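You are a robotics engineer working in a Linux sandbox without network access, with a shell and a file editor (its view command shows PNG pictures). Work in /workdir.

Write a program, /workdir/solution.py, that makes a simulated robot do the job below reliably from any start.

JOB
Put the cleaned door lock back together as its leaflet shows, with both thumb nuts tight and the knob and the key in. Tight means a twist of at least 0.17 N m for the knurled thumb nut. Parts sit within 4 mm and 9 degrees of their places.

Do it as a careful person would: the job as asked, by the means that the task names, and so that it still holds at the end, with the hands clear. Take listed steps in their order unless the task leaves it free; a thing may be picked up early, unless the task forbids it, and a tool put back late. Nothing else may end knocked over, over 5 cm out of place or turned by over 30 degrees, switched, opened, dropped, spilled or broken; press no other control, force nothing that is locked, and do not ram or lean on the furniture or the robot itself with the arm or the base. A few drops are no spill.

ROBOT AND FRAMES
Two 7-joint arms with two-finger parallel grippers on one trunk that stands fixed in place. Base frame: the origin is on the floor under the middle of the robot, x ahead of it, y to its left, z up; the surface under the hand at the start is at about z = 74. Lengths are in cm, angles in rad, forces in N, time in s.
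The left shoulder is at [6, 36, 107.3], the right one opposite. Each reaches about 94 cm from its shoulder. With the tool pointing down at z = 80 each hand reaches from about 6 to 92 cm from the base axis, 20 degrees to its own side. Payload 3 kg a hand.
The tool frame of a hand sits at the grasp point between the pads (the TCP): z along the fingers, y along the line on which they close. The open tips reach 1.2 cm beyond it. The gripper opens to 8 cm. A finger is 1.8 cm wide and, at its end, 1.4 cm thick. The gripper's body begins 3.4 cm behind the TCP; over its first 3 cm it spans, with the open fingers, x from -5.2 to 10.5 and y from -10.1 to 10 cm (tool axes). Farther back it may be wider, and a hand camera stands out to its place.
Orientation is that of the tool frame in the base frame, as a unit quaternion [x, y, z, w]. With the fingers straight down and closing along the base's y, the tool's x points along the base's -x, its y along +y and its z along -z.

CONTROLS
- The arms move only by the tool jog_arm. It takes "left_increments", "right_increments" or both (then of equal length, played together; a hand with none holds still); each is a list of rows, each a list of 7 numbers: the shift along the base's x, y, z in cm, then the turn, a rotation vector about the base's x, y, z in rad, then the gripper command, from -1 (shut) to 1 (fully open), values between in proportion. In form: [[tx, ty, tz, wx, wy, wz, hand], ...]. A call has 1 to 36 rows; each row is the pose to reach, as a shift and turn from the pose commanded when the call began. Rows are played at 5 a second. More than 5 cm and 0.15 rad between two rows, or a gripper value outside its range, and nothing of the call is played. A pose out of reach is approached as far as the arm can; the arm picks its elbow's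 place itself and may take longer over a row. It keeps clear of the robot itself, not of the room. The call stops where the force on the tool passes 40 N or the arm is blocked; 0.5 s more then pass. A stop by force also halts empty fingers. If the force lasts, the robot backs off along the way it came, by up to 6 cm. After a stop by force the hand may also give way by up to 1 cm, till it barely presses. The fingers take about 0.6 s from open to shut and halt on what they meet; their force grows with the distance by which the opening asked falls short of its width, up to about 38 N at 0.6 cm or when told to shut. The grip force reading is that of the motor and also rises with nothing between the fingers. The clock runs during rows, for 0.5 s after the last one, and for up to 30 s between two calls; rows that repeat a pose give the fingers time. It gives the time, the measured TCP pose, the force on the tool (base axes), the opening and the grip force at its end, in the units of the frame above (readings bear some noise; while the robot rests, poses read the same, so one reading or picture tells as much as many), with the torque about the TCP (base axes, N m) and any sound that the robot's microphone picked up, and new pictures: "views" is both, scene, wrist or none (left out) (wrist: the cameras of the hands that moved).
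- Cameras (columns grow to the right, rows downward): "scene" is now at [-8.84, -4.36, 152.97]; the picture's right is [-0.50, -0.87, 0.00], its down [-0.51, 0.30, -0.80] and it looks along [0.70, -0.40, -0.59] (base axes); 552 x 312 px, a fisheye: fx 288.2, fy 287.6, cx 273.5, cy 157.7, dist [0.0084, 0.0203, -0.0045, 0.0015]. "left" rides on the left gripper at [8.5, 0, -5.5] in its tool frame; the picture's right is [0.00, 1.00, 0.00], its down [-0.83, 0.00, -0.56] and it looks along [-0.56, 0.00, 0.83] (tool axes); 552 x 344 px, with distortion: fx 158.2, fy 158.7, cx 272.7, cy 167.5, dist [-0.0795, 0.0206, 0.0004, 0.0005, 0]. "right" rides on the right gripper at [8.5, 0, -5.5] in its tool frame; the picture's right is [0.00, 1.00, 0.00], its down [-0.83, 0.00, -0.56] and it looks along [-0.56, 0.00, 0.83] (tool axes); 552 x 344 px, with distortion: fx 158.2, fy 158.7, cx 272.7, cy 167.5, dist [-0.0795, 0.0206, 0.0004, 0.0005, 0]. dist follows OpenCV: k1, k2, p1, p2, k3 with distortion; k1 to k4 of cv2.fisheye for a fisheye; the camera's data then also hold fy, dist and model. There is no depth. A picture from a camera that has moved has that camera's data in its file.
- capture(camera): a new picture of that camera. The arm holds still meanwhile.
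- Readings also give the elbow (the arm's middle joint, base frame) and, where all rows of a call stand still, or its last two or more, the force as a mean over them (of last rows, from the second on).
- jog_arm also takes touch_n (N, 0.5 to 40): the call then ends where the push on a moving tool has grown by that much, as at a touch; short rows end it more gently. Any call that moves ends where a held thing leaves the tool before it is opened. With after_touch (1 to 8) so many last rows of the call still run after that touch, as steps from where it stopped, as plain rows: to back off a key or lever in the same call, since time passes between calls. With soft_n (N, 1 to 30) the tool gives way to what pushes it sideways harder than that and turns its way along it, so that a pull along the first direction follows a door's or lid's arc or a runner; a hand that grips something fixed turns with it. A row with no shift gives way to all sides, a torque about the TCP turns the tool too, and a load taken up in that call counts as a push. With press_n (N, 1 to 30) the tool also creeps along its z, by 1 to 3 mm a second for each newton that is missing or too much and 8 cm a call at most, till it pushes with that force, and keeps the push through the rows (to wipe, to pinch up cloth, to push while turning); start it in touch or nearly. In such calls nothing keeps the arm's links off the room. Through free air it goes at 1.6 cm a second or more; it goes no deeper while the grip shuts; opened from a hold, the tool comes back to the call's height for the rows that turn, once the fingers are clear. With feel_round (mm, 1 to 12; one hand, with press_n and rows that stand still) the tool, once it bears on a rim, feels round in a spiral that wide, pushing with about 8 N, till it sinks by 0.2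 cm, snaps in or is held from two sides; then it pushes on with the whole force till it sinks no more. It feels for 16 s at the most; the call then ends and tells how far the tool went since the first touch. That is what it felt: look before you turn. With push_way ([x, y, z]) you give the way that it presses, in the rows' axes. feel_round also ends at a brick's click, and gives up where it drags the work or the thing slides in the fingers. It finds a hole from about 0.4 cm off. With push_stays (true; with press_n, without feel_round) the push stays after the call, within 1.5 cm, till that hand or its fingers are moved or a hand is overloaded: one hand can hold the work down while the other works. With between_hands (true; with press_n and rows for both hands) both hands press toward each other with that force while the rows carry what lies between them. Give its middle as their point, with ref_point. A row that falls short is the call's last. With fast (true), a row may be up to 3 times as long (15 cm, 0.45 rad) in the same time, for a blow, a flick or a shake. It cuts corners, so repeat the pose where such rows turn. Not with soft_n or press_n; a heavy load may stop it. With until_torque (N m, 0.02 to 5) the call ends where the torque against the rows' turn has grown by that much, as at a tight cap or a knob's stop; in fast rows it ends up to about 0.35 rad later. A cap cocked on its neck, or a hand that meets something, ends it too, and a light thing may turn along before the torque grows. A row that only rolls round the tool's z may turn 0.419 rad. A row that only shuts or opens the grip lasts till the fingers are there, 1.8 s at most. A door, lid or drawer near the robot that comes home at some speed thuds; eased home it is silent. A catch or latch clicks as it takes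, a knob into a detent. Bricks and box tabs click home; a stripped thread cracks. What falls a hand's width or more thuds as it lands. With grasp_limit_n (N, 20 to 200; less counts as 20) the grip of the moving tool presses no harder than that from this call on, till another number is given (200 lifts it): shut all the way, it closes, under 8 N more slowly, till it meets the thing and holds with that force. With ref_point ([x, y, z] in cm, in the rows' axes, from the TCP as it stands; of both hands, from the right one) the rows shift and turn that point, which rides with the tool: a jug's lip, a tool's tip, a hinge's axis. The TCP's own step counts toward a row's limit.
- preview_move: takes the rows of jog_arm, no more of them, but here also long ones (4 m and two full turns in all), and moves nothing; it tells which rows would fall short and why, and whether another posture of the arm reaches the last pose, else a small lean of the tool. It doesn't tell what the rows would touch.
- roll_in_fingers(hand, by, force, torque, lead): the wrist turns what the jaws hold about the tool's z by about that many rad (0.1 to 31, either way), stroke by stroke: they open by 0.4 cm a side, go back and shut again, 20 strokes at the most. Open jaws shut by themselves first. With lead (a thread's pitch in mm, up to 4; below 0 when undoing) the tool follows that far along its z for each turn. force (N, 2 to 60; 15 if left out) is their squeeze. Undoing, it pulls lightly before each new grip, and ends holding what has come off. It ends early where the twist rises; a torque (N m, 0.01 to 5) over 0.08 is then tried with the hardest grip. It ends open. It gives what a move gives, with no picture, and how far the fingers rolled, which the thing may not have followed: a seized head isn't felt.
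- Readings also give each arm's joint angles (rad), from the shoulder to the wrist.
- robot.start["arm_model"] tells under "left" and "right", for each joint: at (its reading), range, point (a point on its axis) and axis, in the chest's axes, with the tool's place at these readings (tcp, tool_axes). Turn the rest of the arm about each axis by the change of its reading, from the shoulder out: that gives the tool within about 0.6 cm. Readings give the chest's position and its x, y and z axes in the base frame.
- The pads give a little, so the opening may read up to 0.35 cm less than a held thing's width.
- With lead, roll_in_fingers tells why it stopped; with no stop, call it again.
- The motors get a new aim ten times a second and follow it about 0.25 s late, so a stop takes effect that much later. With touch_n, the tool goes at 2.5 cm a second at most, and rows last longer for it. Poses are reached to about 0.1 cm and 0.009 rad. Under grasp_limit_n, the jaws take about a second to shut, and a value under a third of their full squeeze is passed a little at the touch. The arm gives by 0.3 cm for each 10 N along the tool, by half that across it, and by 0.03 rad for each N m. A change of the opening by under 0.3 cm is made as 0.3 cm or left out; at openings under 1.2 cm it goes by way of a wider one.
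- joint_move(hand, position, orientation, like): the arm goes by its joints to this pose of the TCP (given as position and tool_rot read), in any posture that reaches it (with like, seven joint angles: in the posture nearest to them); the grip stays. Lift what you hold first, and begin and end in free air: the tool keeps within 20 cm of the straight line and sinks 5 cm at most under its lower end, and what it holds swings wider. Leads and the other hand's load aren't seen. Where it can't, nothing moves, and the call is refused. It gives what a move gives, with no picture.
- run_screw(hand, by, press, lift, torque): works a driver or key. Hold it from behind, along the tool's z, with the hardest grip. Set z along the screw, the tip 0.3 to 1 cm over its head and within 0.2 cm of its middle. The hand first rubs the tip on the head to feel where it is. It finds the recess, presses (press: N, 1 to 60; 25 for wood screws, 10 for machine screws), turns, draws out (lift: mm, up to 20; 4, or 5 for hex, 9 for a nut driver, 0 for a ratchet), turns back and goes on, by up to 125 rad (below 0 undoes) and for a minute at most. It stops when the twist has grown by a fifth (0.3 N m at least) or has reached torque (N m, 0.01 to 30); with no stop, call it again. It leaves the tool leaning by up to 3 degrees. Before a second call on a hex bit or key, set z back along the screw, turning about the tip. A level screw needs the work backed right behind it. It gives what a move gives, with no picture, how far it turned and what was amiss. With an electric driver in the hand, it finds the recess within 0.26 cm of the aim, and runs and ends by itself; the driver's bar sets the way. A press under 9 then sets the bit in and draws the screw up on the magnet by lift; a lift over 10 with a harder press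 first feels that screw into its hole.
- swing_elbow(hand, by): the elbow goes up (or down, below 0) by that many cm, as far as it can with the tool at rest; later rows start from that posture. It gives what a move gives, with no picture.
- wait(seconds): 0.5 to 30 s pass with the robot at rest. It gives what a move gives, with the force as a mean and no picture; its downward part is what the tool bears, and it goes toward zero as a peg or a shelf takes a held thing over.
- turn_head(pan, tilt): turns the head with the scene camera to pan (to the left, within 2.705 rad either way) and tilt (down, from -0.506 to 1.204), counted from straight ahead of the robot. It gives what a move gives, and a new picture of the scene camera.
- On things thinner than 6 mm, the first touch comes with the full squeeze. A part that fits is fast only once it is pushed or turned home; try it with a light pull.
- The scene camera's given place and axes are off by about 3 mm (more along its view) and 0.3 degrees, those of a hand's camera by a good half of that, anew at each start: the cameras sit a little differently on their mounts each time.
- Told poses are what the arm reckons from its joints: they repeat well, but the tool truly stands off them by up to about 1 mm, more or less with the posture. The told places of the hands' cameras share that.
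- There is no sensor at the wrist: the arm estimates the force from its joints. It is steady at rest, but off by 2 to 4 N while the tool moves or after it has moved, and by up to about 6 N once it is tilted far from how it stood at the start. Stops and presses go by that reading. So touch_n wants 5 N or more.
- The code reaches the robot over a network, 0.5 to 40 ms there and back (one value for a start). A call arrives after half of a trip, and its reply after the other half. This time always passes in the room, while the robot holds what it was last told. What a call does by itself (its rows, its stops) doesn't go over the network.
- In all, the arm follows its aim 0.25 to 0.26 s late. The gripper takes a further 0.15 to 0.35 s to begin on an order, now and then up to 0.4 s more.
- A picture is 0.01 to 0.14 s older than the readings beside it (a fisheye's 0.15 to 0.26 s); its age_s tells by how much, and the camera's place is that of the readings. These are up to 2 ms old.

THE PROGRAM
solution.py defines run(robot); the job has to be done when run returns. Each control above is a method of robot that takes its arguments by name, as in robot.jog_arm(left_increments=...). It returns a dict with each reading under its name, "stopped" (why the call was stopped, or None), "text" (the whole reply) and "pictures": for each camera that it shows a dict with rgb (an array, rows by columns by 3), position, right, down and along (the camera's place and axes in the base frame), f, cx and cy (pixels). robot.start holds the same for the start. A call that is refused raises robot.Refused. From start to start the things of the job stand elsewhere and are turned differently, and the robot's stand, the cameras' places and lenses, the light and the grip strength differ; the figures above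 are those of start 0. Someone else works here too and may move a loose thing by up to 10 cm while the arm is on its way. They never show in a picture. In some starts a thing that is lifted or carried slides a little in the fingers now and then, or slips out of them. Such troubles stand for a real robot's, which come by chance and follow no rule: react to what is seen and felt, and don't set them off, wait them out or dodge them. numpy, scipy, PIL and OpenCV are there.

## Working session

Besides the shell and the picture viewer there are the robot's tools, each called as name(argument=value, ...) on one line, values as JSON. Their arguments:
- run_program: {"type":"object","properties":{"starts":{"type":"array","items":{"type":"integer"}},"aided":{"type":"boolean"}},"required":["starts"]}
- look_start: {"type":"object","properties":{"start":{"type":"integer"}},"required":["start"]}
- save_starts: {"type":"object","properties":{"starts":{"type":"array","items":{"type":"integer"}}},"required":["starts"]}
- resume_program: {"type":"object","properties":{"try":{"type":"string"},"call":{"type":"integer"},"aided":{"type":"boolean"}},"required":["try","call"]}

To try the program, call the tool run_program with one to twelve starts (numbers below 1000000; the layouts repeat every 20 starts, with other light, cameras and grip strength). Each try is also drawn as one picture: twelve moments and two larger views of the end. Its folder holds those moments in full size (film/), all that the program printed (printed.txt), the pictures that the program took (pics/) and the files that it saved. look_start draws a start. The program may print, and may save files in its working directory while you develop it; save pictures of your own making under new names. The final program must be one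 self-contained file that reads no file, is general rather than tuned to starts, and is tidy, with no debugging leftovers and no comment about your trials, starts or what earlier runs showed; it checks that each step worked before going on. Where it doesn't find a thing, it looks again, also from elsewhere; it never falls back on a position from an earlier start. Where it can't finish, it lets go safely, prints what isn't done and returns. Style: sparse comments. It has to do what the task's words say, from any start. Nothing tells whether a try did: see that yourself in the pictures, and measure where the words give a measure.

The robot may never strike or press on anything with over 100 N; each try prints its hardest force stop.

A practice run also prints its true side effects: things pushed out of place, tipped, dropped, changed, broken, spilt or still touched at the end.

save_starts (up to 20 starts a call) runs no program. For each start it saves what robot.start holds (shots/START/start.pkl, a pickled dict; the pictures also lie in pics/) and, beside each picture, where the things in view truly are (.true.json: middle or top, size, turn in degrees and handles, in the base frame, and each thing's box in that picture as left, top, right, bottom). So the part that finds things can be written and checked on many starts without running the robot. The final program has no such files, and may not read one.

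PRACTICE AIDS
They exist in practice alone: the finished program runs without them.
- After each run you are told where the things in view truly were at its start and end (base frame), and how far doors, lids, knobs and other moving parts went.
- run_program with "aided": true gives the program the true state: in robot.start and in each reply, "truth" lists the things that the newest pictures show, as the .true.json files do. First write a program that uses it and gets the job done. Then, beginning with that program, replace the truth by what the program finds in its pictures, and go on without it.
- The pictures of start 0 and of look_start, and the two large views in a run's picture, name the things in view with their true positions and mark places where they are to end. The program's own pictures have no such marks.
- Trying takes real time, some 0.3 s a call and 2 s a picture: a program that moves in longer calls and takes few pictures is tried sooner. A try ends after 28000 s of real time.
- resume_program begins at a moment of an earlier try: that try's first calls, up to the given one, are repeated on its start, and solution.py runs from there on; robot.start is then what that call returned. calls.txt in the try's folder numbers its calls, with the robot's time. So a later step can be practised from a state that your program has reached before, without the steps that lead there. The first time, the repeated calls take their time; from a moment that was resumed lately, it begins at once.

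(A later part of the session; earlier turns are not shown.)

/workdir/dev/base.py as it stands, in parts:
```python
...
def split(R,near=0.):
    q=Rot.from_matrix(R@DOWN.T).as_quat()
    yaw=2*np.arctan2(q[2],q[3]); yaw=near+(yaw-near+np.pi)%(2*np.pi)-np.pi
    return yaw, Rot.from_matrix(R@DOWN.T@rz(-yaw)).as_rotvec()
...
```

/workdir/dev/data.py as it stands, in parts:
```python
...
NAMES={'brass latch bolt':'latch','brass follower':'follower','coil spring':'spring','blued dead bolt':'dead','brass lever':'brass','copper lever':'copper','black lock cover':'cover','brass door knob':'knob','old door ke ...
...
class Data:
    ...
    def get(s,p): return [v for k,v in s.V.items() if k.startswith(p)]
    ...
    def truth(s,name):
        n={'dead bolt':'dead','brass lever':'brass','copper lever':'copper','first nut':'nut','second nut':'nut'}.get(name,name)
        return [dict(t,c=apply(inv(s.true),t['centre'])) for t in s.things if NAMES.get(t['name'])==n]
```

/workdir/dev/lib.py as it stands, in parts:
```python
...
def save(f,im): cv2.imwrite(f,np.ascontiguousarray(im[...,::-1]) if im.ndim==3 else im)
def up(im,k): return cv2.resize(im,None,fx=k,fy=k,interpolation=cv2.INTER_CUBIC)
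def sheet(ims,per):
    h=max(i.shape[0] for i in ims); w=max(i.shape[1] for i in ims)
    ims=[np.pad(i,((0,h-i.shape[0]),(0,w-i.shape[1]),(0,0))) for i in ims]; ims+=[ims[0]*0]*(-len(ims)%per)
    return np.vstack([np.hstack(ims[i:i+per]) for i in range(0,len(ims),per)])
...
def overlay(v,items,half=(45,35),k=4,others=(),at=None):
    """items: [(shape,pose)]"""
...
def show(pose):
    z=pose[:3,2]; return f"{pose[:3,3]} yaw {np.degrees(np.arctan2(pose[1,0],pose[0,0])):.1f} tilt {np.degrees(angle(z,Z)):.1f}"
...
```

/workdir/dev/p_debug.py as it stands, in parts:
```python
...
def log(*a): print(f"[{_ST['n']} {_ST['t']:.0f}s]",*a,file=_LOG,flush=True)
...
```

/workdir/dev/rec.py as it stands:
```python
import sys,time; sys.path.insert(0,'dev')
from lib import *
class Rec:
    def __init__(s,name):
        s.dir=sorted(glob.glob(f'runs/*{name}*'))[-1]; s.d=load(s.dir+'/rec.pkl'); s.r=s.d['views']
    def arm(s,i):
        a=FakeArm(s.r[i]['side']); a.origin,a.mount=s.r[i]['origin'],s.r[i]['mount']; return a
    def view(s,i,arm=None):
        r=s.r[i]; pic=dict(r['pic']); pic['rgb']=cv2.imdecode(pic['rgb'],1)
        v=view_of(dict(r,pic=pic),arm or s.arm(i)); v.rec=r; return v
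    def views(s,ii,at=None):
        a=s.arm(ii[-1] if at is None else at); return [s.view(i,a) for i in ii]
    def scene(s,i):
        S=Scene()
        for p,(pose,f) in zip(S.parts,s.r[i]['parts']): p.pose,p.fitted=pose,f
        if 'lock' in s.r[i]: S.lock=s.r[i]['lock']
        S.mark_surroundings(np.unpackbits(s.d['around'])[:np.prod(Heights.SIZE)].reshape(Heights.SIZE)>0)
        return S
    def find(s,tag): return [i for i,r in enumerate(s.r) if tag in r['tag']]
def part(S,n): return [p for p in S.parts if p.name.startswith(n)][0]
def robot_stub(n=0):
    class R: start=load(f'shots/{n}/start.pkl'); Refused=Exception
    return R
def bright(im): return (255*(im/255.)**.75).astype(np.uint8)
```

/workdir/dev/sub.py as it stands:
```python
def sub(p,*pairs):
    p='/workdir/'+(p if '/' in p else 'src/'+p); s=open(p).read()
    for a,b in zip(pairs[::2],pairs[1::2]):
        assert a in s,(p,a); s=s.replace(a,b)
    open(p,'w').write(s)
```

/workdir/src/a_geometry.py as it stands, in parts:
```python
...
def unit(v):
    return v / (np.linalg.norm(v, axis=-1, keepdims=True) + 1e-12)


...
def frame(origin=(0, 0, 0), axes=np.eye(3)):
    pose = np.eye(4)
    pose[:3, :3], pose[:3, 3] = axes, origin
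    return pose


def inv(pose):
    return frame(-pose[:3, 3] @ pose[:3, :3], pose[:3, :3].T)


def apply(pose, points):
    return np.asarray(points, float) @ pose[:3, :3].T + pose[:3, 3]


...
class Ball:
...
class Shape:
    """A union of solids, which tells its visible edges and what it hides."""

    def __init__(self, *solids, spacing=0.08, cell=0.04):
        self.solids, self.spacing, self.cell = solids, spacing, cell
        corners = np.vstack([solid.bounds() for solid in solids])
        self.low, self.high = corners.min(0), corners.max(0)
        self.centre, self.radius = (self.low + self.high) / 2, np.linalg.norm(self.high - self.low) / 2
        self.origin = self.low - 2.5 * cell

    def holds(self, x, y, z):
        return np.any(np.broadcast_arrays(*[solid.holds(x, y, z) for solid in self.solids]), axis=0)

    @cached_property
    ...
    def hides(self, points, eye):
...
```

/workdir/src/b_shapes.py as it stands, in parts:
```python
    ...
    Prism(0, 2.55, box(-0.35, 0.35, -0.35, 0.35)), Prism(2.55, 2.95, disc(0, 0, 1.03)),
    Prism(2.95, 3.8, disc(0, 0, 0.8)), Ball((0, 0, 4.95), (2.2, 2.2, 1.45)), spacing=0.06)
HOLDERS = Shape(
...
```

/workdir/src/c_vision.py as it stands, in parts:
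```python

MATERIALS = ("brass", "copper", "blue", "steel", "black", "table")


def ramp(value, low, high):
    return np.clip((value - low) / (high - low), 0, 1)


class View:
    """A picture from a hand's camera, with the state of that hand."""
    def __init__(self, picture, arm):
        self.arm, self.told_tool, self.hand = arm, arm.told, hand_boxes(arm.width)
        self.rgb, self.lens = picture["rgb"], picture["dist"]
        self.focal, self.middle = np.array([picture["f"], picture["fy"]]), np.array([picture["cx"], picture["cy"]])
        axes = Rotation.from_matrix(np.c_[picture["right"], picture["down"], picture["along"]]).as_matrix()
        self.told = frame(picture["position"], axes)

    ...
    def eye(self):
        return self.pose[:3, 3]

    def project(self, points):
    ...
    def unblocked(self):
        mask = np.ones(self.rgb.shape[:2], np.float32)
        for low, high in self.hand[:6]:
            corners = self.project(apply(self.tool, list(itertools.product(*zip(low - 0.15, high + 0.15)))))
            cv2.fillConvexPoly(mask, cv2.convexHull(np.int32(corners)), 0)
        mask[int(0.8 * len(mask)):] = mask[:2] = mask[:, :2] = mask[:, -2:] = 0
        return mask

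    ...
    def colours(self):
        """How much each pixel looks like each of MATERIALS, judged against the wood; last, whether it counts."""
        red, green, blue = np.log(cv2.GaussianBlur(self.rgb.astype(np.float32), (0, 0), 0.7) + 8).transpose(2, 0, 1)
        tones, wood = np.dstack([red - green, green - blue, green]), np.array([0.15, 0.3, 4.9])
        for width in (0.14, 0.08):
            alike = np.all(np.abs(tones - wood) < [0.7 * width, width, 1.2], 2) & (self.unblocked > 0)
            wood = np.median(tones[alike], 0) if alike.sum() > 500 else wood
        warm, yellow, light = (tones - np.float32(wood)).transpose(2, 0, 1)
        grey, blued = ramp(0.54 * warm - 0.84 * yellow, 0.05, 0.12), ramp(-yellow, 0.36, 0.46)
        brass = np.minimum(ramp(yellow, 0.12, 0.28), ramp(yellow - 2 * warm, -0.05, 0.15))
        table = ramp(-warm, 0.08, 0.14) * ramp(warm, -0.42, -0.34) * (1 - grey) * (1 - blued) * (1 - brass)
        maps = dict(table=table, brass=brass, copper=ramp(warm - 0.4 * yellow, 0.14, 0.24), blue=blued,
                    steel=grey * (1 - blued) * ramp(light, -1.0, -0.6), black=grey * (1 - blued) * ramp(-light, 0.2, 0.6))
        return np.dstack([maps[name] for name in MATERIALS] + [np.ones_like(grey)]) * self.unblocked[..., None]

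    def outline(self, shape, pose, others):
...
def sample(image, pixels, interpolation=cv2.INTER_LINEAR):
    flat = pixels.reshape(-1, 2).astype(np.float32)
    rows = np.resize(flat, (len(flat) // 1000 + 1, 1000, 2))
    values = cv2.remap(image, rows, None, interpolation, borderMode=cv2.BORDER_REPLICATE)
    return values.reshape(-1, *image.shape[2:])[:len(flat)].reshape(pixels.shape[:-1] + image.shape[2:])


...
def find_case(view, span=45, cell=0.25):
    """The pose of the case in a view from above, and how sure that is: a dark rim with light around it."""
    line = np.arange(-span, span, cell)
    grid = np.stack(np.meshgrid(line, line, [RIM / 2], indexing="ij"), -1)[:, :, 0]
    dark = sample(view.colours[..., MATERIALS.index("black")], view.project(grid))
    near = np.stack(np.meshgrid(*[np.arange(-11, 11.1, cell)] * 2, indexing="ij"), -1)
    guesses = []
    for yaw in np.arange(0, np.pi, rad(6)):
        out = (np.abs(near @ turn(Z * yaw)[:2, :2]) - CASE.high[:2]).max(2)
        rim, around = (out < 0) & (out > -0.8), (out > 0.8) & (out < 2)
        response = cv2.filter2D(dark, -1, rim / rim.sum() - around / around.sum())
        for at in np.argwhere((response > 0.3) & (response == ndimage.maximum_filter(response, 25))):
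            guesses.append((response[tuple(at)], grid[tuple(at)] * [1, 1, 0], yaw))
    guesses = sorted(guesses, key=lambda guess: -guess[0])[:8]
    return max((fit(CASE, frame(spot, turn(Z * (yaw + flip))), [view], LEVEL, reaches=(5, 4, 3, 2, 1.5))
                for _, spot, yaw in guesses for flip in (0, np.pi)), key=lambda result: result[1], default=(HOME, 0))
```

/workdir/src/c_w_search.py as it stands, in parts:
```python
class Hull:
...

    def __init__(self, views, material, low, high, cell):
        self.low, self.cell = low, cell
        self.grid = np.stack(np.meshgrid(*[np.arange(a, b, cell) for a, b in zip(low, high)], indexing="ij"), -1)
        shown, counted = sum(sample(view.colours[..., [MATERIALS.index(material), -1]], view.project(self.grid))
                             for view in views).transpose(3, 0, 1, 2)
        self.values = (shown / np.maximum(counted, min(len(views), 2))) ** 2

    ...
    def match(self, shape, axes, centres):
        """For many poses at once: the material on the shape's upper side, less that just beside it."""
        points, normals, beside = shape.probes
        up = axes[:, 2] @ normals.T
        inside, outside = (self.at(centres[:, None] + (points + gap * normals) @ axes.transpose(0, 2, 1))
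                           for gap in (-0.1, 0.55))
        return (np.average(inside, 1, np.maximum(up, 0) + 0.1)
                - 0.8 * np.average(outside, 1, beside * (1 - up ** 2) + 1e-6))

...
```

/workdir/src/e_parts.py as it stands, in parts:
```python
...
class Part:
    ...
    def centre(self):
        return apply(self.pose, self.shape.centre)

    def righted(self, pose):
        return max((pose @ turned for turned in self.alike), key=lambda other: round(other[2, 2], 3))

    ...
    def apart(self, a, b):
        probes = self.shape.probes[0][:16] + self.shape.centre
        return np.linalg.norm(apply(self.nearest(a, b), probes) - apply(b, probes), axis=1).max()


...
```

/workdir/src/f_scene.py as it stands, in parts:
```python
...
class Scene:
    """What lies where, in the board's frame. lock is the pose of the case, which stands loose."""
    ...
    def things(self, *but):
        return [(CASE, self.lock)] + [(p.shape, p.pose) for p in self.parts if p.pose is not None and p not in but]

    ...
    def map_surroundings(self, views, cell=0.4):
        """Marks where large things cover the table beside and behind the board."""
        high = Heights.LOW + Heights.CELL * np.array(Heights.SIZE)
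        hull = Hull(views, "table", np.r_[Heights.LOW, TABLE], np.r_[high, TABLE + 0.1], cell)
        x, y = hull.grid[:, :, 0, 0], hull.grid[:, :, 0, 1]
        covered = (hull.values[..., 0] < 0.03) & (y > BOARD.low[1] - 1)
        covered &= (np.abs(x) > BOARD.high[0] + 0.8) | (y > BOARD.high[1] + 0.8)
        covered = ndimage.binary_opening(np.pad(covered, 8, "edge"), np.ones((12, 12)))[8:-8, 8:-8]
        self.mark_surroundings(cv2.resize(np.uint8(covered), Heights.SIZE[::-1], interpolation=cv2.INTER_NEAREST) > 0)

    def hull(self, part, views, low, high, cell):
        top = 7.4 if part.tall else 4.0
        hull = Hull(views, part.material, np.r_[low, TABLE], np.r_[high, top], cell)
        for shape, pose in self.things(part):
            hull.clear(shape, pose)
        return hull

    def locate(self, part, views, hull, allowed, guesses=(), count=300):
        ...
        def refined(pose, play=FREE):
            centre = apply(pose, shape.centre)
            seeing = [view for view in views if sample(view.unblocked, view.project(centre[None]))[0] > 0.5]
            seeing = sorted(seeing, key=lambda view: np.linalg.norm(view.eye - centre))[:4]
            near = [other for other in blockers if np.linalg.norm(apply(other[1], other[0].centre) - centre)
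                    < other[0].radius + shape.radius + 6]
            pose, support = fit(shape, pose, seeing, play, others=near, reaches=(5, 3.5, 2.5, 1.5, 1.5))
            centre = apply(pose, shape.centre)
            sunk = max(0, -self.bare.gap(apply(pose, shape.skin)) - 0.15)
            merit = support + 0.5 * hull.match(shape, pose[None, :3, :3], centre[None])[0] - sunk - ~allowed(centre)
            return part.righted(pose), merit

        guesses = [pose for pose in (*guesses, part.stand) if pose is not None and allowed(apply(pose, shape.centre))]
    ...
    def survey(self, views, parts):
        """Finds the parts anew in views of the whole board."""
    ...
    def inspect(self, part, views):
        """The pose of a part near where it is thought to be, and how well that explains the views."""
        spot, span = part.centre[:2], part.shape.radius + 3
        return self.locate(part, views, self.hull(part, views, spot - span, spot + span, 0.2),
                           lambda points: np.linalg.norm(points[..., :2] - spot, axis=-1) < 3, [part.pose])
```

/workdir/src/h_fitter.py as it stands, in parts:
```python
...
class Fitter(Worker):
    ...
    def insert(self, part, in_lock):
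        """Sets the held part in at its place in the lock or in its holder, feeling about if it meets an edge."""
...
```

View /workdir/start0/pics/000_scene.png

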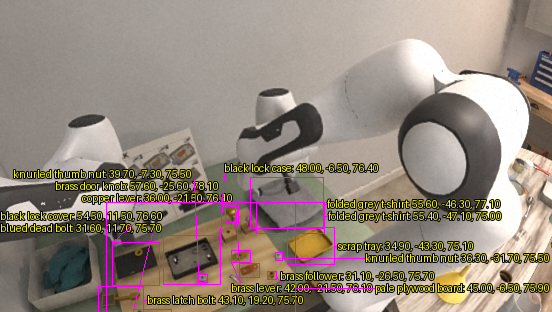

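View /workdir/runs/012_start22/film.png

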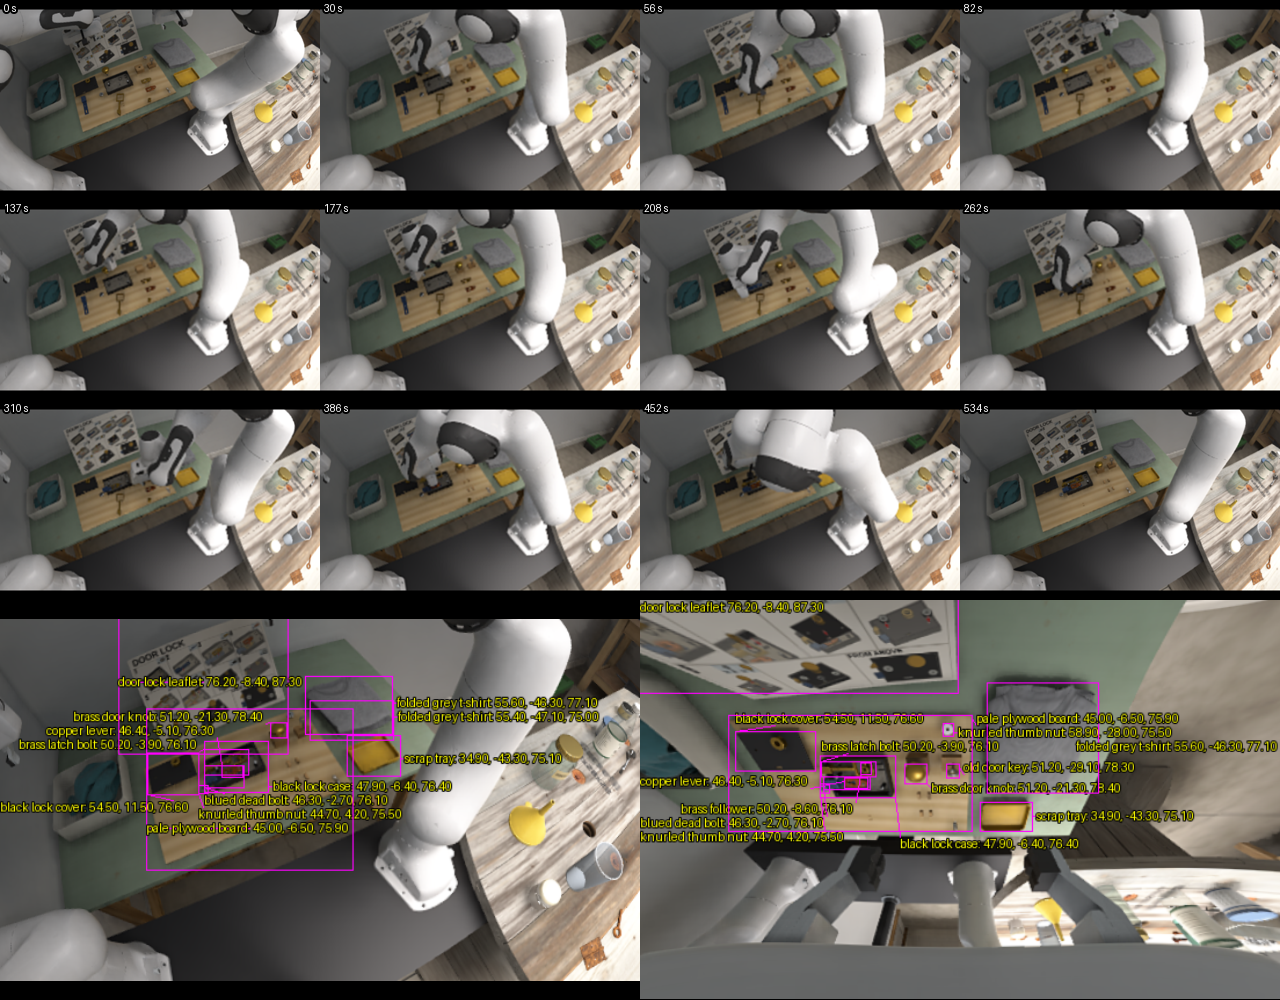

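```bash
cd /workdir && cat dev/t7.py && cat > dev/v9.py <<'E'
from rec import *
R=Rec(sys.argv[1]); ii=list(map(int,sys.argv[2:])); ims=[]
pal=np.array([(255,220,0),(255,80,0),(0,0,255),(255,255,255),(120,0,160),(0,160,0)],float)
for v in R.views(ii):
    ims+=[bright(v.rgb)[:280],np.uint8(np.clip(v.colours[...,:6]@pal,0,255))[:280]]
save('tmp/a.png',sheet(ims,2))
E
python dev/v9.py 012 11 14 15 71; python - <<'E'
import sys; sys.path.insert(0,'dev')
from rec import *
R=Rec('012'); print([(i,r['tag']) for i,r in enumerate(R.r)][:20])
E
```

```text
from data import *
ims=[]
for n in map(int,sys.argv[2:]):
    D=Data(n); o=D.A.origin; m=D.A.mount; t0=time.time()
    if n!=26:
        D.A.origin=frame(WORK_SPOT); D.A.mount=np.eye(4); P,s=find_case(D.V['over']); e=twist_between(o,D.A.origin@P); D.A.origin=o; D.A.mount=m
        print(n,'case %.2f'%s,e[[0,1,5]].round(2),'%.1fs'%(time.time()-t0),end=' | ')
    S=Scene(); vs=D.get('survey')+D.get('over'); S.map_surroundings(vs); S.survey(vs,S.parts)
    for p in S.parts:
        e=min(np.linalg.norm(p.centre-t['c']) for t in D.truth(p.name)); print(p.name[:3],'%.2f'%p.merit+('(%.1f!)'%e if e>.4 else ''),end=' ')
    print('%.0fs'%(time.time()-t0)); pickle.dump(([p.pose for p in S.parts],S.around),open(f'tmp/scene{n}.pkl','wb'))
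    H=S.heights().values; ims.append(cv2.resize(cv2.applyColorMap(np.uint8(np.clip((H+1.5)/12*255,0,255)),cv2.COLORMAP_TURBO)[...,::-1].transpose(1,0,2)[::-1],None,fx=.37,fy=.37,interpolation=cv2.INTER_AREA))
save(sys.argv[1],sheet(ims,4))
[(0, ''), (1, '/calibrate'), (2, '/calibrate'), (3, '/calibrate'), (4, '/calibrate'), (5, '/calibrate'), (6, '/calibrate'), (7, '/survey'), (8, '/survey'), (9, '/survey'), (10, '/survey'), (11, '/survey'), (12, '/survey'), (13, '/survey'), (14, '/survey'), (15, '/survey'), (16, ''), (17, ''), (18, ''), (19, '')]
```

View /workdir/tmp/a.png

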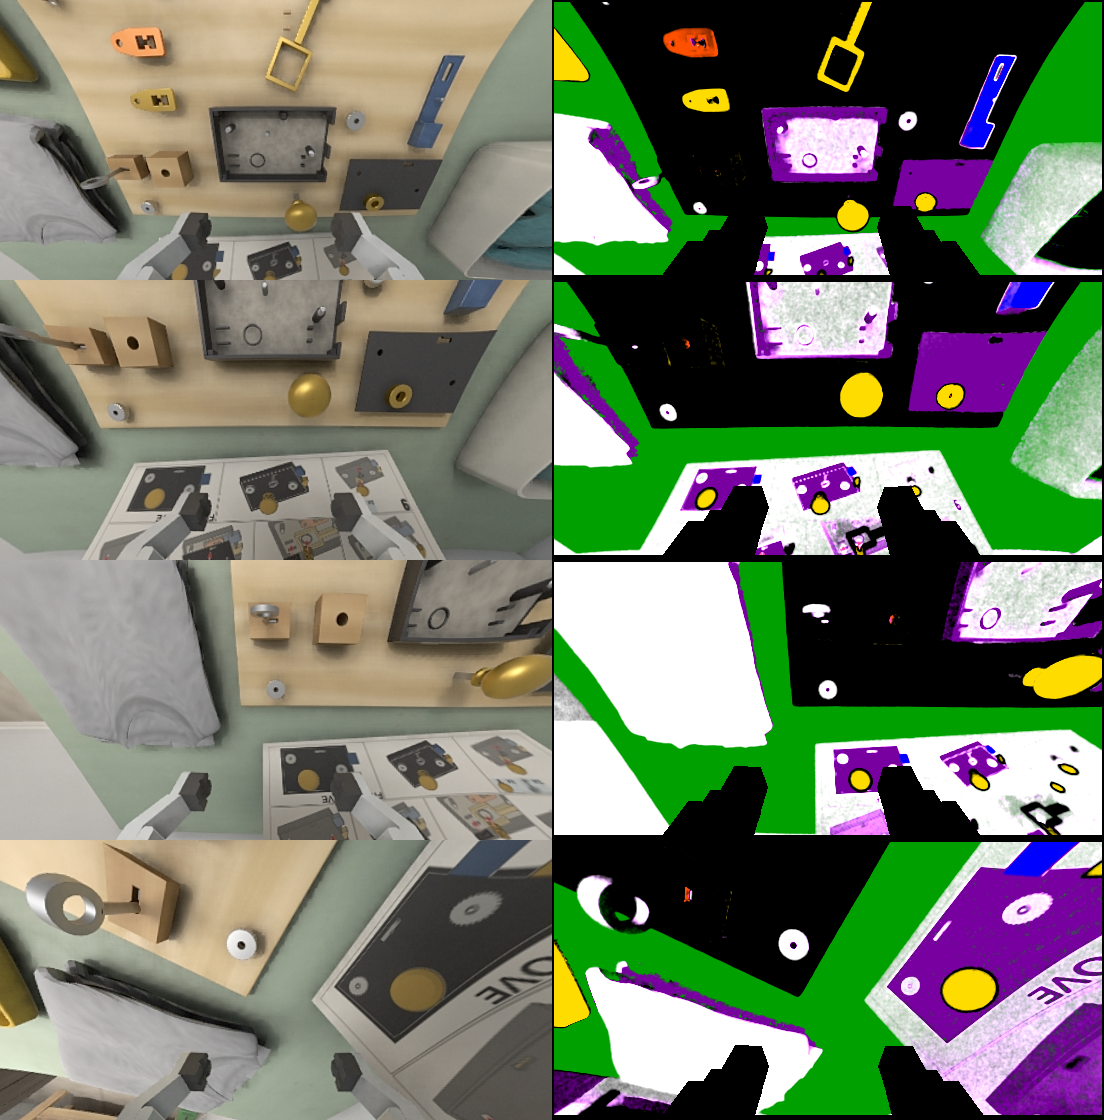

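```bash
cd /workdir && cat > dev/t9.py <<'E'
from data import *
def tones(v):
    red, green, blue = np.log(cv2.GaussianBlur(v.rgb.astype(np.float32), (0, 0), 0.7) + 8).transpose(2, 0, 1)
    t, wood = np.dstack([red - green, green - blue, green]), np.array([0.15, 0.3, 4.9])
    for width in (0.14, 0.08):
        alike = np.all(np.abs(t - wood) < [0.7 * width, width, 1.2], 2) & (v.unblocked > 0)
        wood = np.median(t[alike], 0) if alike.sum() > 500 else wood
    return t-np.float32(wood)
ims=[]
for n in (20,22,25,28,31,33,36,38):
    D=Data(n); H=np.zeros((300,300))
    for v in D.get('survey'):
        t=tones(v)[v.unblocked>0]; H+=np.histogram2d(t[:,1],t[:,0],300,[[-.5,.4],[-.5,.4]])[0]
    im=cv2.applyColorMap(np.uint8(np.clip(np.log1p(H)/np.log(1500),0,1)*255),cv2.COLORMAP_TURBO)[...,::-1].copy()
    for g in np.arange(-.4,.4,.1): k=int((g+.5)/.9*300); im[k,::3]=255; im[::3,k]=255
    ims.append(im)
save('tmp/a.png',sheet(ims,4))
E
python dev/t9.py
```

```text
(no output)
```

View /workdir/tmp/a.png

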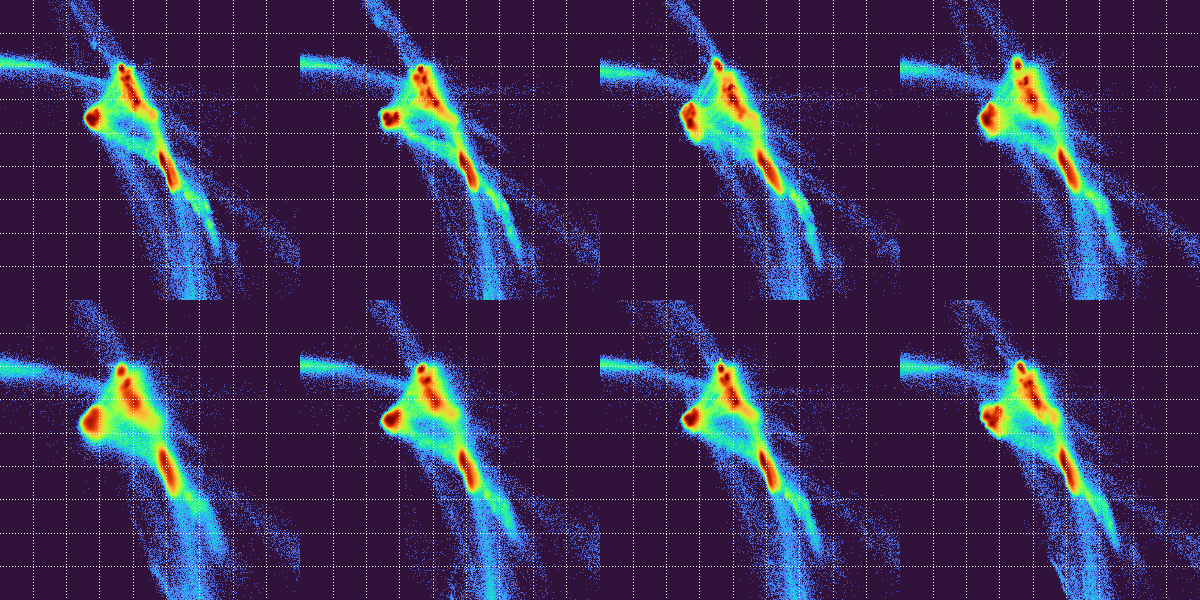

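```bash
cd /workdir && cat dev/sub.py
python - <<'E'
import sys; sys.path.insert(0,'dev')
from sub import sub
sub('src/c_vision.py','''MATERIALS = ("brass", "copper", "blue", "steel", "black", "table")


''','',
'''"""How much each pixel looks like each of MATERIALS, judged against the wood; last, whether it counts."""''','''"""How much each pixel looks like each material, judged against the wood."""''',
'''        table = ramp(-warm, 0.08, 0.14) * ramp(warm, -0.42, -0.34) * (1 - grey) * (1 - blued) * (1 - brass)
        maps = dict(table=table, brass=brass, copper=ramp(warm - 0.4 * yellow, 0.14, 0.24), blue=blued,
                    steel=grey * (1 - blued) * ramp(light, -1.0, -0.6), black=grey * (1 - blued) * ramp(-light, 0.2, 0.6))
        return np.dstack([maps[name] for name in MATERIALS] + [np.ones_like(grey)]) * self.unblocked[..., None]
''','''        copper, grey = ramp(warm - 0.4 * yellow, 0.14, 0.24), grey * (1 - blued)
        return dict(brass=brass, copper=copper, blue=blued,
                    steel=grey * ramp(light, -1.0, -0.6), black=grey * ramp(-light, 0.2, 0.6),
                    table=ramp(yellow / 3 - warm, 0.09, 0.13) * ramp(warm, -0.38, -0.32) * ramp(-yellow, 0, 0.05),
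                    wood=ramp(yellow, -0.13, -0.08) * ramp(warm, -0.1, -0.06) * (1 - brass) * (1 - copper))

    def showing(self, material, shape=None):
        """For each pixel, the material it shows and how much it counts. Things far wider than a given shape hardly do."""
        shown, counted = self.colours[material] * self.unblocked, self.unblocked
        if shape is not None:
            reach = (np.median(shape.high - shape.low) / 2 + 0.7) * self.focal[0] / max(self.eye[2] - shape.high[2], 5)
            covered = (self.colours["wood"] + self.colours["table"]) * self.unblocked < 0.5
            inner = cv2.distanceTransform(np.uint8(covered), cv2.DIST_L2, 3) > reach
            small = cv2.distanceTransform(np.uint8(~inner), cv2.DIST_L2, 3) > 1.25 * reach + 2
            shown, counted = shown * small, counted * np.float32(np.where(small | ~covered, 1, 0.3))
        return np.dstack([shown, counted])
''',
'view.colours[..., MATERIALS.index("black")]','view.showing("black")[..., 0]')
sub('src/c_w_search.py','def __init__(self, views, material, low, high, cell):','def __init__(self, views, material, low, high, cell, shape=None):',
'''sum(sample(view.colours[..., [MATERIALS.index(material), -1]], view.project(self.grid))
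''','''sum(sample(view.showing(material, shape), view.project(self.grid))
''','min(len(views), 2)','min(len(views), 1.5)')
sub('src/f_scene.py','np.r_[high, top], cell)','np.r_[high, top], cell, part.shape)')
E
sed -i "s/; pickle.dump((\[p.pose for p in S.parts\],S.around),open(f'tmp\/scene{n}.pkl','wb'))//" dev/t7.py
(python dev/t7.py tmp/a.png 20 21 22 23 24 25 26 27 28 29 > tmp/o1.txt 2>&1 & python dev/t7.py tmp/b.png 30 31 32 33 34 36 37 38 39 > tmp/o2.txt 2>&1; wait); cat tmp/o1.txt tmp/o2.txt | sed 's/case.*| //'
```

```text
def sub(p,*pairs):
    p='/workdir/'+(p if '/' in p else 'src/'+p); s=open(p).read()
    for a,b in zip(pairs[::2],pairs[1::2]):
        assert a in s,(p,a); s=s.replace(a,b)
    open(p,'w').write(s)
20 dea 1.02 bra 1.05 cop 1.12 lat 0.95 fol 1.02 spr 0.75 cov 1.11 fir 1.08 sec 1.10 key 0.65 kno 0.80 32s
21 dea 0.91 bra 1.05 cop 1.07 lat 0.81 fol 0.92 spr 0.69 cov 1.07 fir 1.08 sec 0.88 key 0.62 kno 0.84 31s
22 dea 1.02 bra 1.06 cop 1.14 lat 1.13 fol 1.03 spr 0.87 cov 1.11 fir 1.04 sec 0.98 key 0.67 kno 0.95 33s
23 dea 1.03 bra 1.09 cop 1.18 lat 1.03 fol 0.99 spr 0.72 cov 1.08 fir 1.08 sec 0.85 key 0.65 kno 0.97 32s
24 dea 0.99 bra 0.99 cop 1.05 lat 0.87 fol 0.70 spr 0.83 cov 1.01 fir 1.09 sec 0.86 key 0.62(14.9!) kno 0.71 32s
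25 dea 1.04 bra 1.07 cop 1.05 lat 1.01 fol 0.78 spr 0.84 cov 1.10 fir 0.91 sec 0.97 key 0.66 kno 0.81 33s
dea 0.90 bra 0.99 cop 1.04 lat 0.99 fol 0.79 spr 0.55 cov 1.03 fir 1.11 sec 0.96 key 0.62 kno 0.80 28s
27 dea 0.58(1.0!) bra 1.04 cop 1.05 lat 1.06 fol 0.77 spr 0.90 cov 1.11 fir 1.10 sec 1.03 key 0.70 kno 0.91 33s
28 dea 0.92 bra 0.92 cop 1.01 lat 0.84 fol 0.83 spr 0.57 cov 0.97 fir 1.02 sec 0.77 key 0.52 kno 0.47(2.9!) 31s
29 dea 0.94 bra 1.05 cop 1.03 lat 0.97 fol 0.97 spr 0.87 cov 1.07 fir 1.03 sec 1.02 key 0.64 kno 0.79 32s
30 dea 0.98 bra 1.03 cop 0.93 lat 0.92 fol 0.86 spr 0.59 cov 1.04 fir 0.90 sec 0.95 key 0.65 kno 0.97 33s
31 dea 0.91 bra 0.97 cop 0.92 lat 0.87 fol 0.60 spr 0.58 cov 0.99 fir 1.01 sec 0.85 key 0.57 kno 0.90 31s
32 dea 0.94 bra 0.98 cop 1.03 lat 1.11 fol 0.85 spr 0.89 cov 1.09 fir 1.04 sec 0.85 key 0.64 kno 0.99 32s
33 dea 1.06 bra 1.13 cop 1.16 lat 1.06 fol 1.05 spr 0.44 cov 1.11 fir 1.16 sec 1.12 key 0.77 kno 0.80 31s
34 dea 1.00 bra 1.09 cop 1.09 lat 1.03 fol 0.92 spr 0.73 cov 1.11 fir 1.02 sec 0.82 key 0.67 kno 0.98 32s
36 dea 1.10 bra 1.09 cop 1.15 lat 1.09 fol 0.94 spr 0.52(23.8!) cov 1.12 fir 1.15 sec 1.12 key 0.72 kno 0.83 32s
37 dea 1.01 bra 1.04 cop 1.07 lat 1.02 fol 0.96 spr 0.79 cov 1.09 fir 1.05 sec 0.82 key 0.64 kno 0.82 33s
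38 dea 0.45 bra 1.08 cop 1.14 lat 1.12 fol 0.88 spr 0.59 cov 1.06 fir 1.09 sec 1.08 key 0.68 kno 0.75 32s
39 dea 0.87 bra 1.03 cop 1.08 lat 0.98 fol 0.98 spr 0.73 cov 1.05 fir 1.07 sec 0.86 key 0.64 kno 0.84 32s
```

View /workdir/tmp/a.png

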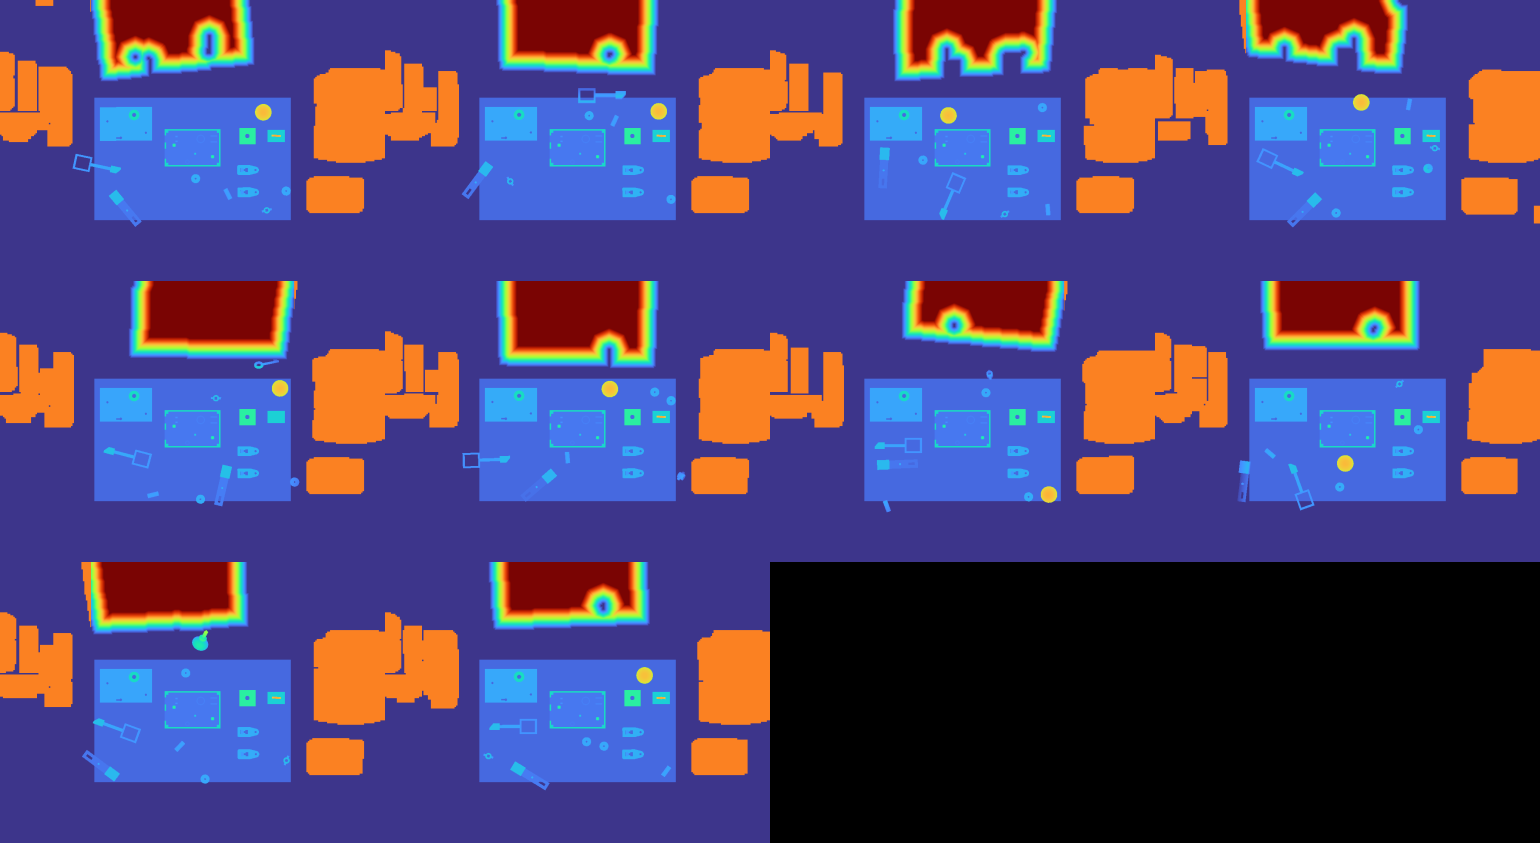

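```bash
cd /workdir && python - <<'E'
import sys; sys.path.insert(0,'dev')
from sub import sub
sub('src/f_scene.py','''        covered = ndimage.binary_opening(np.pad(covered, 8, "edge"), np.ones((12, 12)))[8:-8, 8:-8]
''','''        covered = ndimage.binary_closing(np.pad(covered, 12, "edge"), np.ones((4, 4)))
        covered = ndimage.binary_opening(covered, np.ones((12, 12)))[12:-12, 12:-12]
''')
E
cat > dev/v10.py <<'E'
from data import *
ims=[]
for a in sys.argv[1:]:
    n,name=a.split(':'); D=Data(int(n)); S=Scene(); p=[p for p in S.parts if p.name.startswith(name)][0]; t=D.truth(p.name)[0]; print(a,t['c'],t.get('yaw'),t.get('tilt'))
    vs=sorted(D.get('survey'),key=lambda v:np.linalg.norm(v.eye-t['c']))[:3]
    for v in vs:
        m=v.project(t['c']); c=v.showing(p.material,p.shape)
        for im in (bright(v.rgb),np.uint8(255*np.dstack([c[...,0],c[...,0],c[...,1]]))):
            ims.append(up(cv2.getRectSubPix(im,(70,56),tuple(map(float,m))),3))
save('tmp/a.png',sheet(ims,6))
E
python dev/v10.py 36:spr 33:spr 24:key 26:spr 31:fol
```

```text
36:spr [-0.8 14.3 -0.3] -90.0 0
33:spr [-27.4   3.7  -0.3] 7.0 0
24:key [22.6  3.2  3.4] -90.0 0
26:spr [-20.6 -20.8   0.1] 30.0 31
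31:fol [13.   6.8  0.8] 4.0 0
```

View /workdir/tmp/a.png

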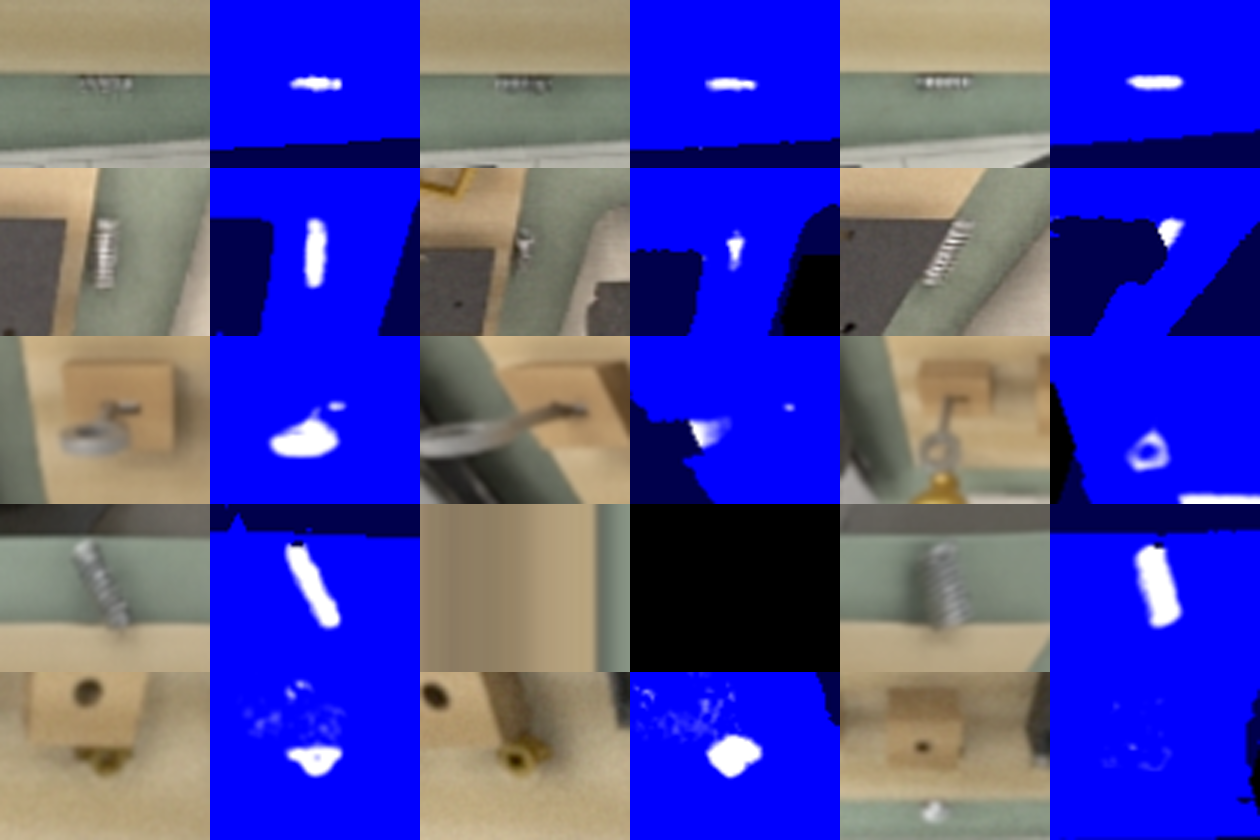

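```bash
cd /workdir && python - <<'E'
import sys; sys.path.insert(0,'dev')
from sub import sub
sub('src/c_w_search.py','''        shown, counted = sum(sample(view.showing(material, shape), view.project(self.grid))
                             for view in views).transpose(3, 0, 1, 2)
''','''        steepness = np.array([unit(view.eye - self.grid[:, :, :1] * [1, 1, 0])[..., 2:] ** 3 for view in views])
        shown, counted = sum(weight * sample(view.showing(material, shape), view.project(self.grid))
                             for view, weight in zip(views, steepness / steepness.max(0))).transpose(3, 0, 1, 2)
''')
sub('src/f_scene.py','''            return part.righted(pose), merit
''','''            return part.righted(pose), merit + 0.15 * (part.stand is not None and part.apart(pose, part.stand) < 0.6)
''')
E
cat > dev/t10.py <<'E'
from data import *
for n in map(int,sys.argv[1:]):
    D=Data(n); S=Scene(); vs=D.get('survey')+D.get('over'); S.map_surroundings(vs); S.survey(vs,S.parts); print(n,end=' ')
    for p in S.parts:
        e=min(np.linalg.norm(p.centre-t['c']) for t in D.truth(p.name))
        if e>.5: print('MISS',p.name,'%.2f %.1f'%(p.merit,e),end='; ')
    for k,(t,views) in D.close.items():
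        c=apply(inv(D.true),t['centre']); nm=NAMES[t['name']]
        own=min([p for p in S.parts if nm in p.name],key=lambda p:np.linalg.norm(p.centre-c)); keep=own.pose
        def test(p):
            old=p.pose; own.pose=None; p.pose=frame(c-p.shape.centre) if p is not own or np.linalg.norm(apply(keep,p.shape.centre)-c)>1 else keep
            h=S.hull(p,views,c[:2]-p.shape.radius-3,c[:2]+p.shape.radius+3,.2); P,m=S.inspect(p,views); p.pose=old; own.pose=keep
            cc=apply(P,p.shape.centre); ma=h.match(p.shape,P[None,:3,:3],cc[None])[0]; return '%.2f/%.2f'%(m,ma)+('!%.1f'%np.linalg.norm(cc-c) if p is own and np.linalg.norm(cc-c)>.45 else '')
        if nm in('nut','spring','follower','knob','key') or t.get('tilt',0)>5:
            print(nm[:3],test(own),end='')
            if nm=='nut': print('(s%s)'%test(S.parts[5]),end='')
            if nm=='spring': print('(n%s)'%test(S.parts[8]),end='')
            print(end=' ')
    print(flush=True)
E
(python dev/t10.py 20 21 22 23 24 25 26 27 28 29 > tmp/o1.txt 2>&1 & python dev/t10.py 30 31 32 33 34 36 37 38 39 > tmp/o2.txt 2>&1; wait); cat tmp/o1.txt tmp/o2.txt
```

```text
20 nut 1.03/0.83(s0.44/0.44) spr 0.72/0.57(n0.44/0.32) fol 1.11/0.89 nut 1.04/0.84(s0.45/0.49) key 0.82/0.49 kno 0.89/0.69 
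21 nut 0.96/0.84(s0.44/0.48) key 0.76/0.48 kno 0.84/0.70 spr 0.60/0.52(n0.44/0.30) lat 0.96/0.71 nut 1.00/0.84(s0.45/0.49) fol 1.06/0.86 
22 fol 1.09/0.87 spr 0.66/0.39(n0.39/0.26) key 0.75/0.19 nut 1.00/0.80(s0.41/0.34) kno 0.88/0.75 nut 1.00/0.80(s0.45/0.46) 
23 nut 0.99/0.80(s0.46/0.50) fol 1.11/0.88 key 0.83/0.44 spr 0.88/0.57(n0.51/0.35) kno 0.89/0.71 nut 1.06/0.83(s0.47/0.50) 
24 nut 0.96/0.85(s0.45/0.54) nut 1.03/0.83(s0.44/0.54) key 0.73/0.47 kno 0.75/0.68 fol 1.01/0.85 spr 0.84/0.68(n0.43/0.39) 
25 fol 1.10/0.86 key 0.71/0.43 nut 1.03/0.80(s0.45/0.49) nut 1.01/0.79(s0.46/0.50) kno 0.79/0.74 spr 0.65/0.40(n0.34/0.18) 
26 nut 1.05/0.83(s0.40/0.47) kno 0.71/0.56 key 0.67/0.27 nut 0.99/0.87(s0.45/0.53) fol 0.94/0.84 spr 0.64/0.59(n0.43/0.50) 
27 nut 1.07/0.82(s0.50/0.51) key 0.83/0.46 fol 1.07/0.86 spr 0.73/0.61(n0.52/0.36) dea 0.91/0.64 nut 0.97/0.83(s0.44/0.48) kno 0.78/0.60 
28 MISS knob 0.54 2.0; nut 0.92/0.86(s0.41/0.53) fol 0.94/0.82 key 0.60/0.28 kno 0.48/0.69!2.1 nut 0.85/0.84(s0.41/0.49) spr 0.59/0.58(n0.39/0.41) 
29 nut 1.00/0.83(s0.46/0.47) nut 0.99/0.83(s0.48/0.48) spr 0.82/0.55(n0.43/0.33) key 0.81/0.51 kno 0.78/0.72 fol 0.95/0.86 
30 key 0.71/0.22 spr 0.66/0.57(n0.37/0.28) nut 0.96/0.83(s0.46/0.52) fol 1.05/0.87 nut 0.94/0.83(s0.38/0.38) kno 0.73/0.67 
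31 kno 0.76/0.67 key 0.72/0.46 fol 0.88/0.71 nut 0.79/0.69(s0.67/0.58) spr 0.72/0.51(n0.42/0.39) nut 0.95/0.83(s0.38/0.39) 
32 nut 0.94/0.86(s0.45/0.47) key 0.65/0.22 kno 0.91/0.70 nut 0.96/0.83(s0.44/0.49) fol 0.96/0.84 spr 0.72/0.61(n0.43/0.31) 
33 fol 1.10/0.88 nut 1.06/0.84(s0.50/0.47) key 0.78/0.21 kno 0.95/0.71 spr 0.82/0.55(n0.54/0.28) nut 1.00/0.83(s0.46/0.50) 
34 nut 0.94/0.72(s0.57/0.28) nut 0.95/0.82(s0.40/0.49) fol 1.08/0.88 key 0.83/0.45 spr 0.79/0.55(n0.59/0.41) kno 0.78/0.67 
36 MISS spring 0.50 24.8; nut 0.80/0.82(s0.42/0.48) nut 1.04/0.84(s0.45/0.50) key 0.84/0.34 kno 0.85/0.72 spr 0.80/0.63(n0.57/0.52) fol 1.10/0.85 
37 fol 0.96/0.86 nut 0.96/0.82(s0.44/0.48) key 0.76/0.34 kno 0.82/0.76 spr 0.87/0.53(n0.60/0.43) nut 0.82/0.75(s0.51/0.52) 
38 spr 0.63/0.60(n0.47/0.36) nut 0.97/0.84(s0.48/0.48) nut 0.96/0.85(s0.45/0.47) key 0.85/0.51 fol 1.09/0.84 kno 0.84/0.71 dea 0.93/0.61 
39 nut 0.94/0.84(s0.48/0.48) spr 0.62/0.59(n0.43/0.34) key 0.75/0.20 kno 0.80/0.76 nut 0.75/0.55(s0.66/0.59) fol 1.07/0.87 
```

```bash
cd /workdir && python - <<'E'
import sys; sys.path.insert(0,'dev')
from sub import sub
sub('src/a_geometry.py','''    """A union of solids, which tells its visible edges and what it hides."""

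    def __init__(self, *solids, spacing=0.08, cell=0.04):
        self.solids, self.spacing, self.cell = solids, spacing, cell
''','''    """A union of solids, which tells its visible edges and what it hides. It has its colour between the heights painted."""

    def __init__(self, *solids, spacing=0.08, cell=0.04, painted=(-np.inf, np.inf)):
        self.solids, self.spacing, self.cell, self.painted = solids, spacing, cell, painted
''')
sub('src/b_shapes.py','Ball((0, 0, 4.95), (2.2, 2.2, 1.45)), spacing=0.06)','Ball((0, 0, 4.95), (2.2, 2.2, 1.45)), spacing=0.06, painted=(2.5, np.inf))')
sub('src/c_w_search.py','''        up = axes[:, 2] @ normals.T
''','''        up = axes[:, 2] @ normals.T
        painted = np.digitize(points[:, 2] + shape.centre[2], shape.painted) == 1
''','np.maximum(up, 0) + 0.1)','painted * (np.maximum(up, 0) + 0.1))')
E
cat > dev/t11.py <<'E'
from data import *
ims=[]
for a in sys.argv[1:]:
    n,name=a.split(':'); D=Data(int(n)); S=Scene(); p=[p for p in S.parts if p.name.startswith(name)][0]
    for k,(t,views) in D.close.items():
        if NAMES[t['name']] not in p.name: continue
        c=apply(inv(D.true),t['centre']); p.pose=frame(c-p.shape.centre); t0=time.time(); P,m=S.inspect(p,views); print(a,'%.2f'%m,show(P),c-apply(P,p.shape.centre),t.get('tilt'),'%.1fs'%(time.time()-t0))
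        ims+=[overlay(v,[(p.shape,P)],(60,50),3) for v in views]
save('tmp/a.png',sheet(ims,3))
E
python dev/t11.py 28:knob 22:knob 30:spr
```

```text
28:knob 0.71 [ 3.235 13.776 -0.53 ] yaw 7.1 tilt 71.3 [ 0.072 -0.068  0.103] 72 2.1s
22:knob 0.88 [-3.723  8.729  0.137] yaw 176.4 tilt 2.2 [ 0.046  0.064 -0.135] 0 1.7s
30:spr 0.66 [13.303 10.328 -0.111] yaw 94.0 tilt 0.0 [-0.003  0.072  0.111] 0 1.2s
```

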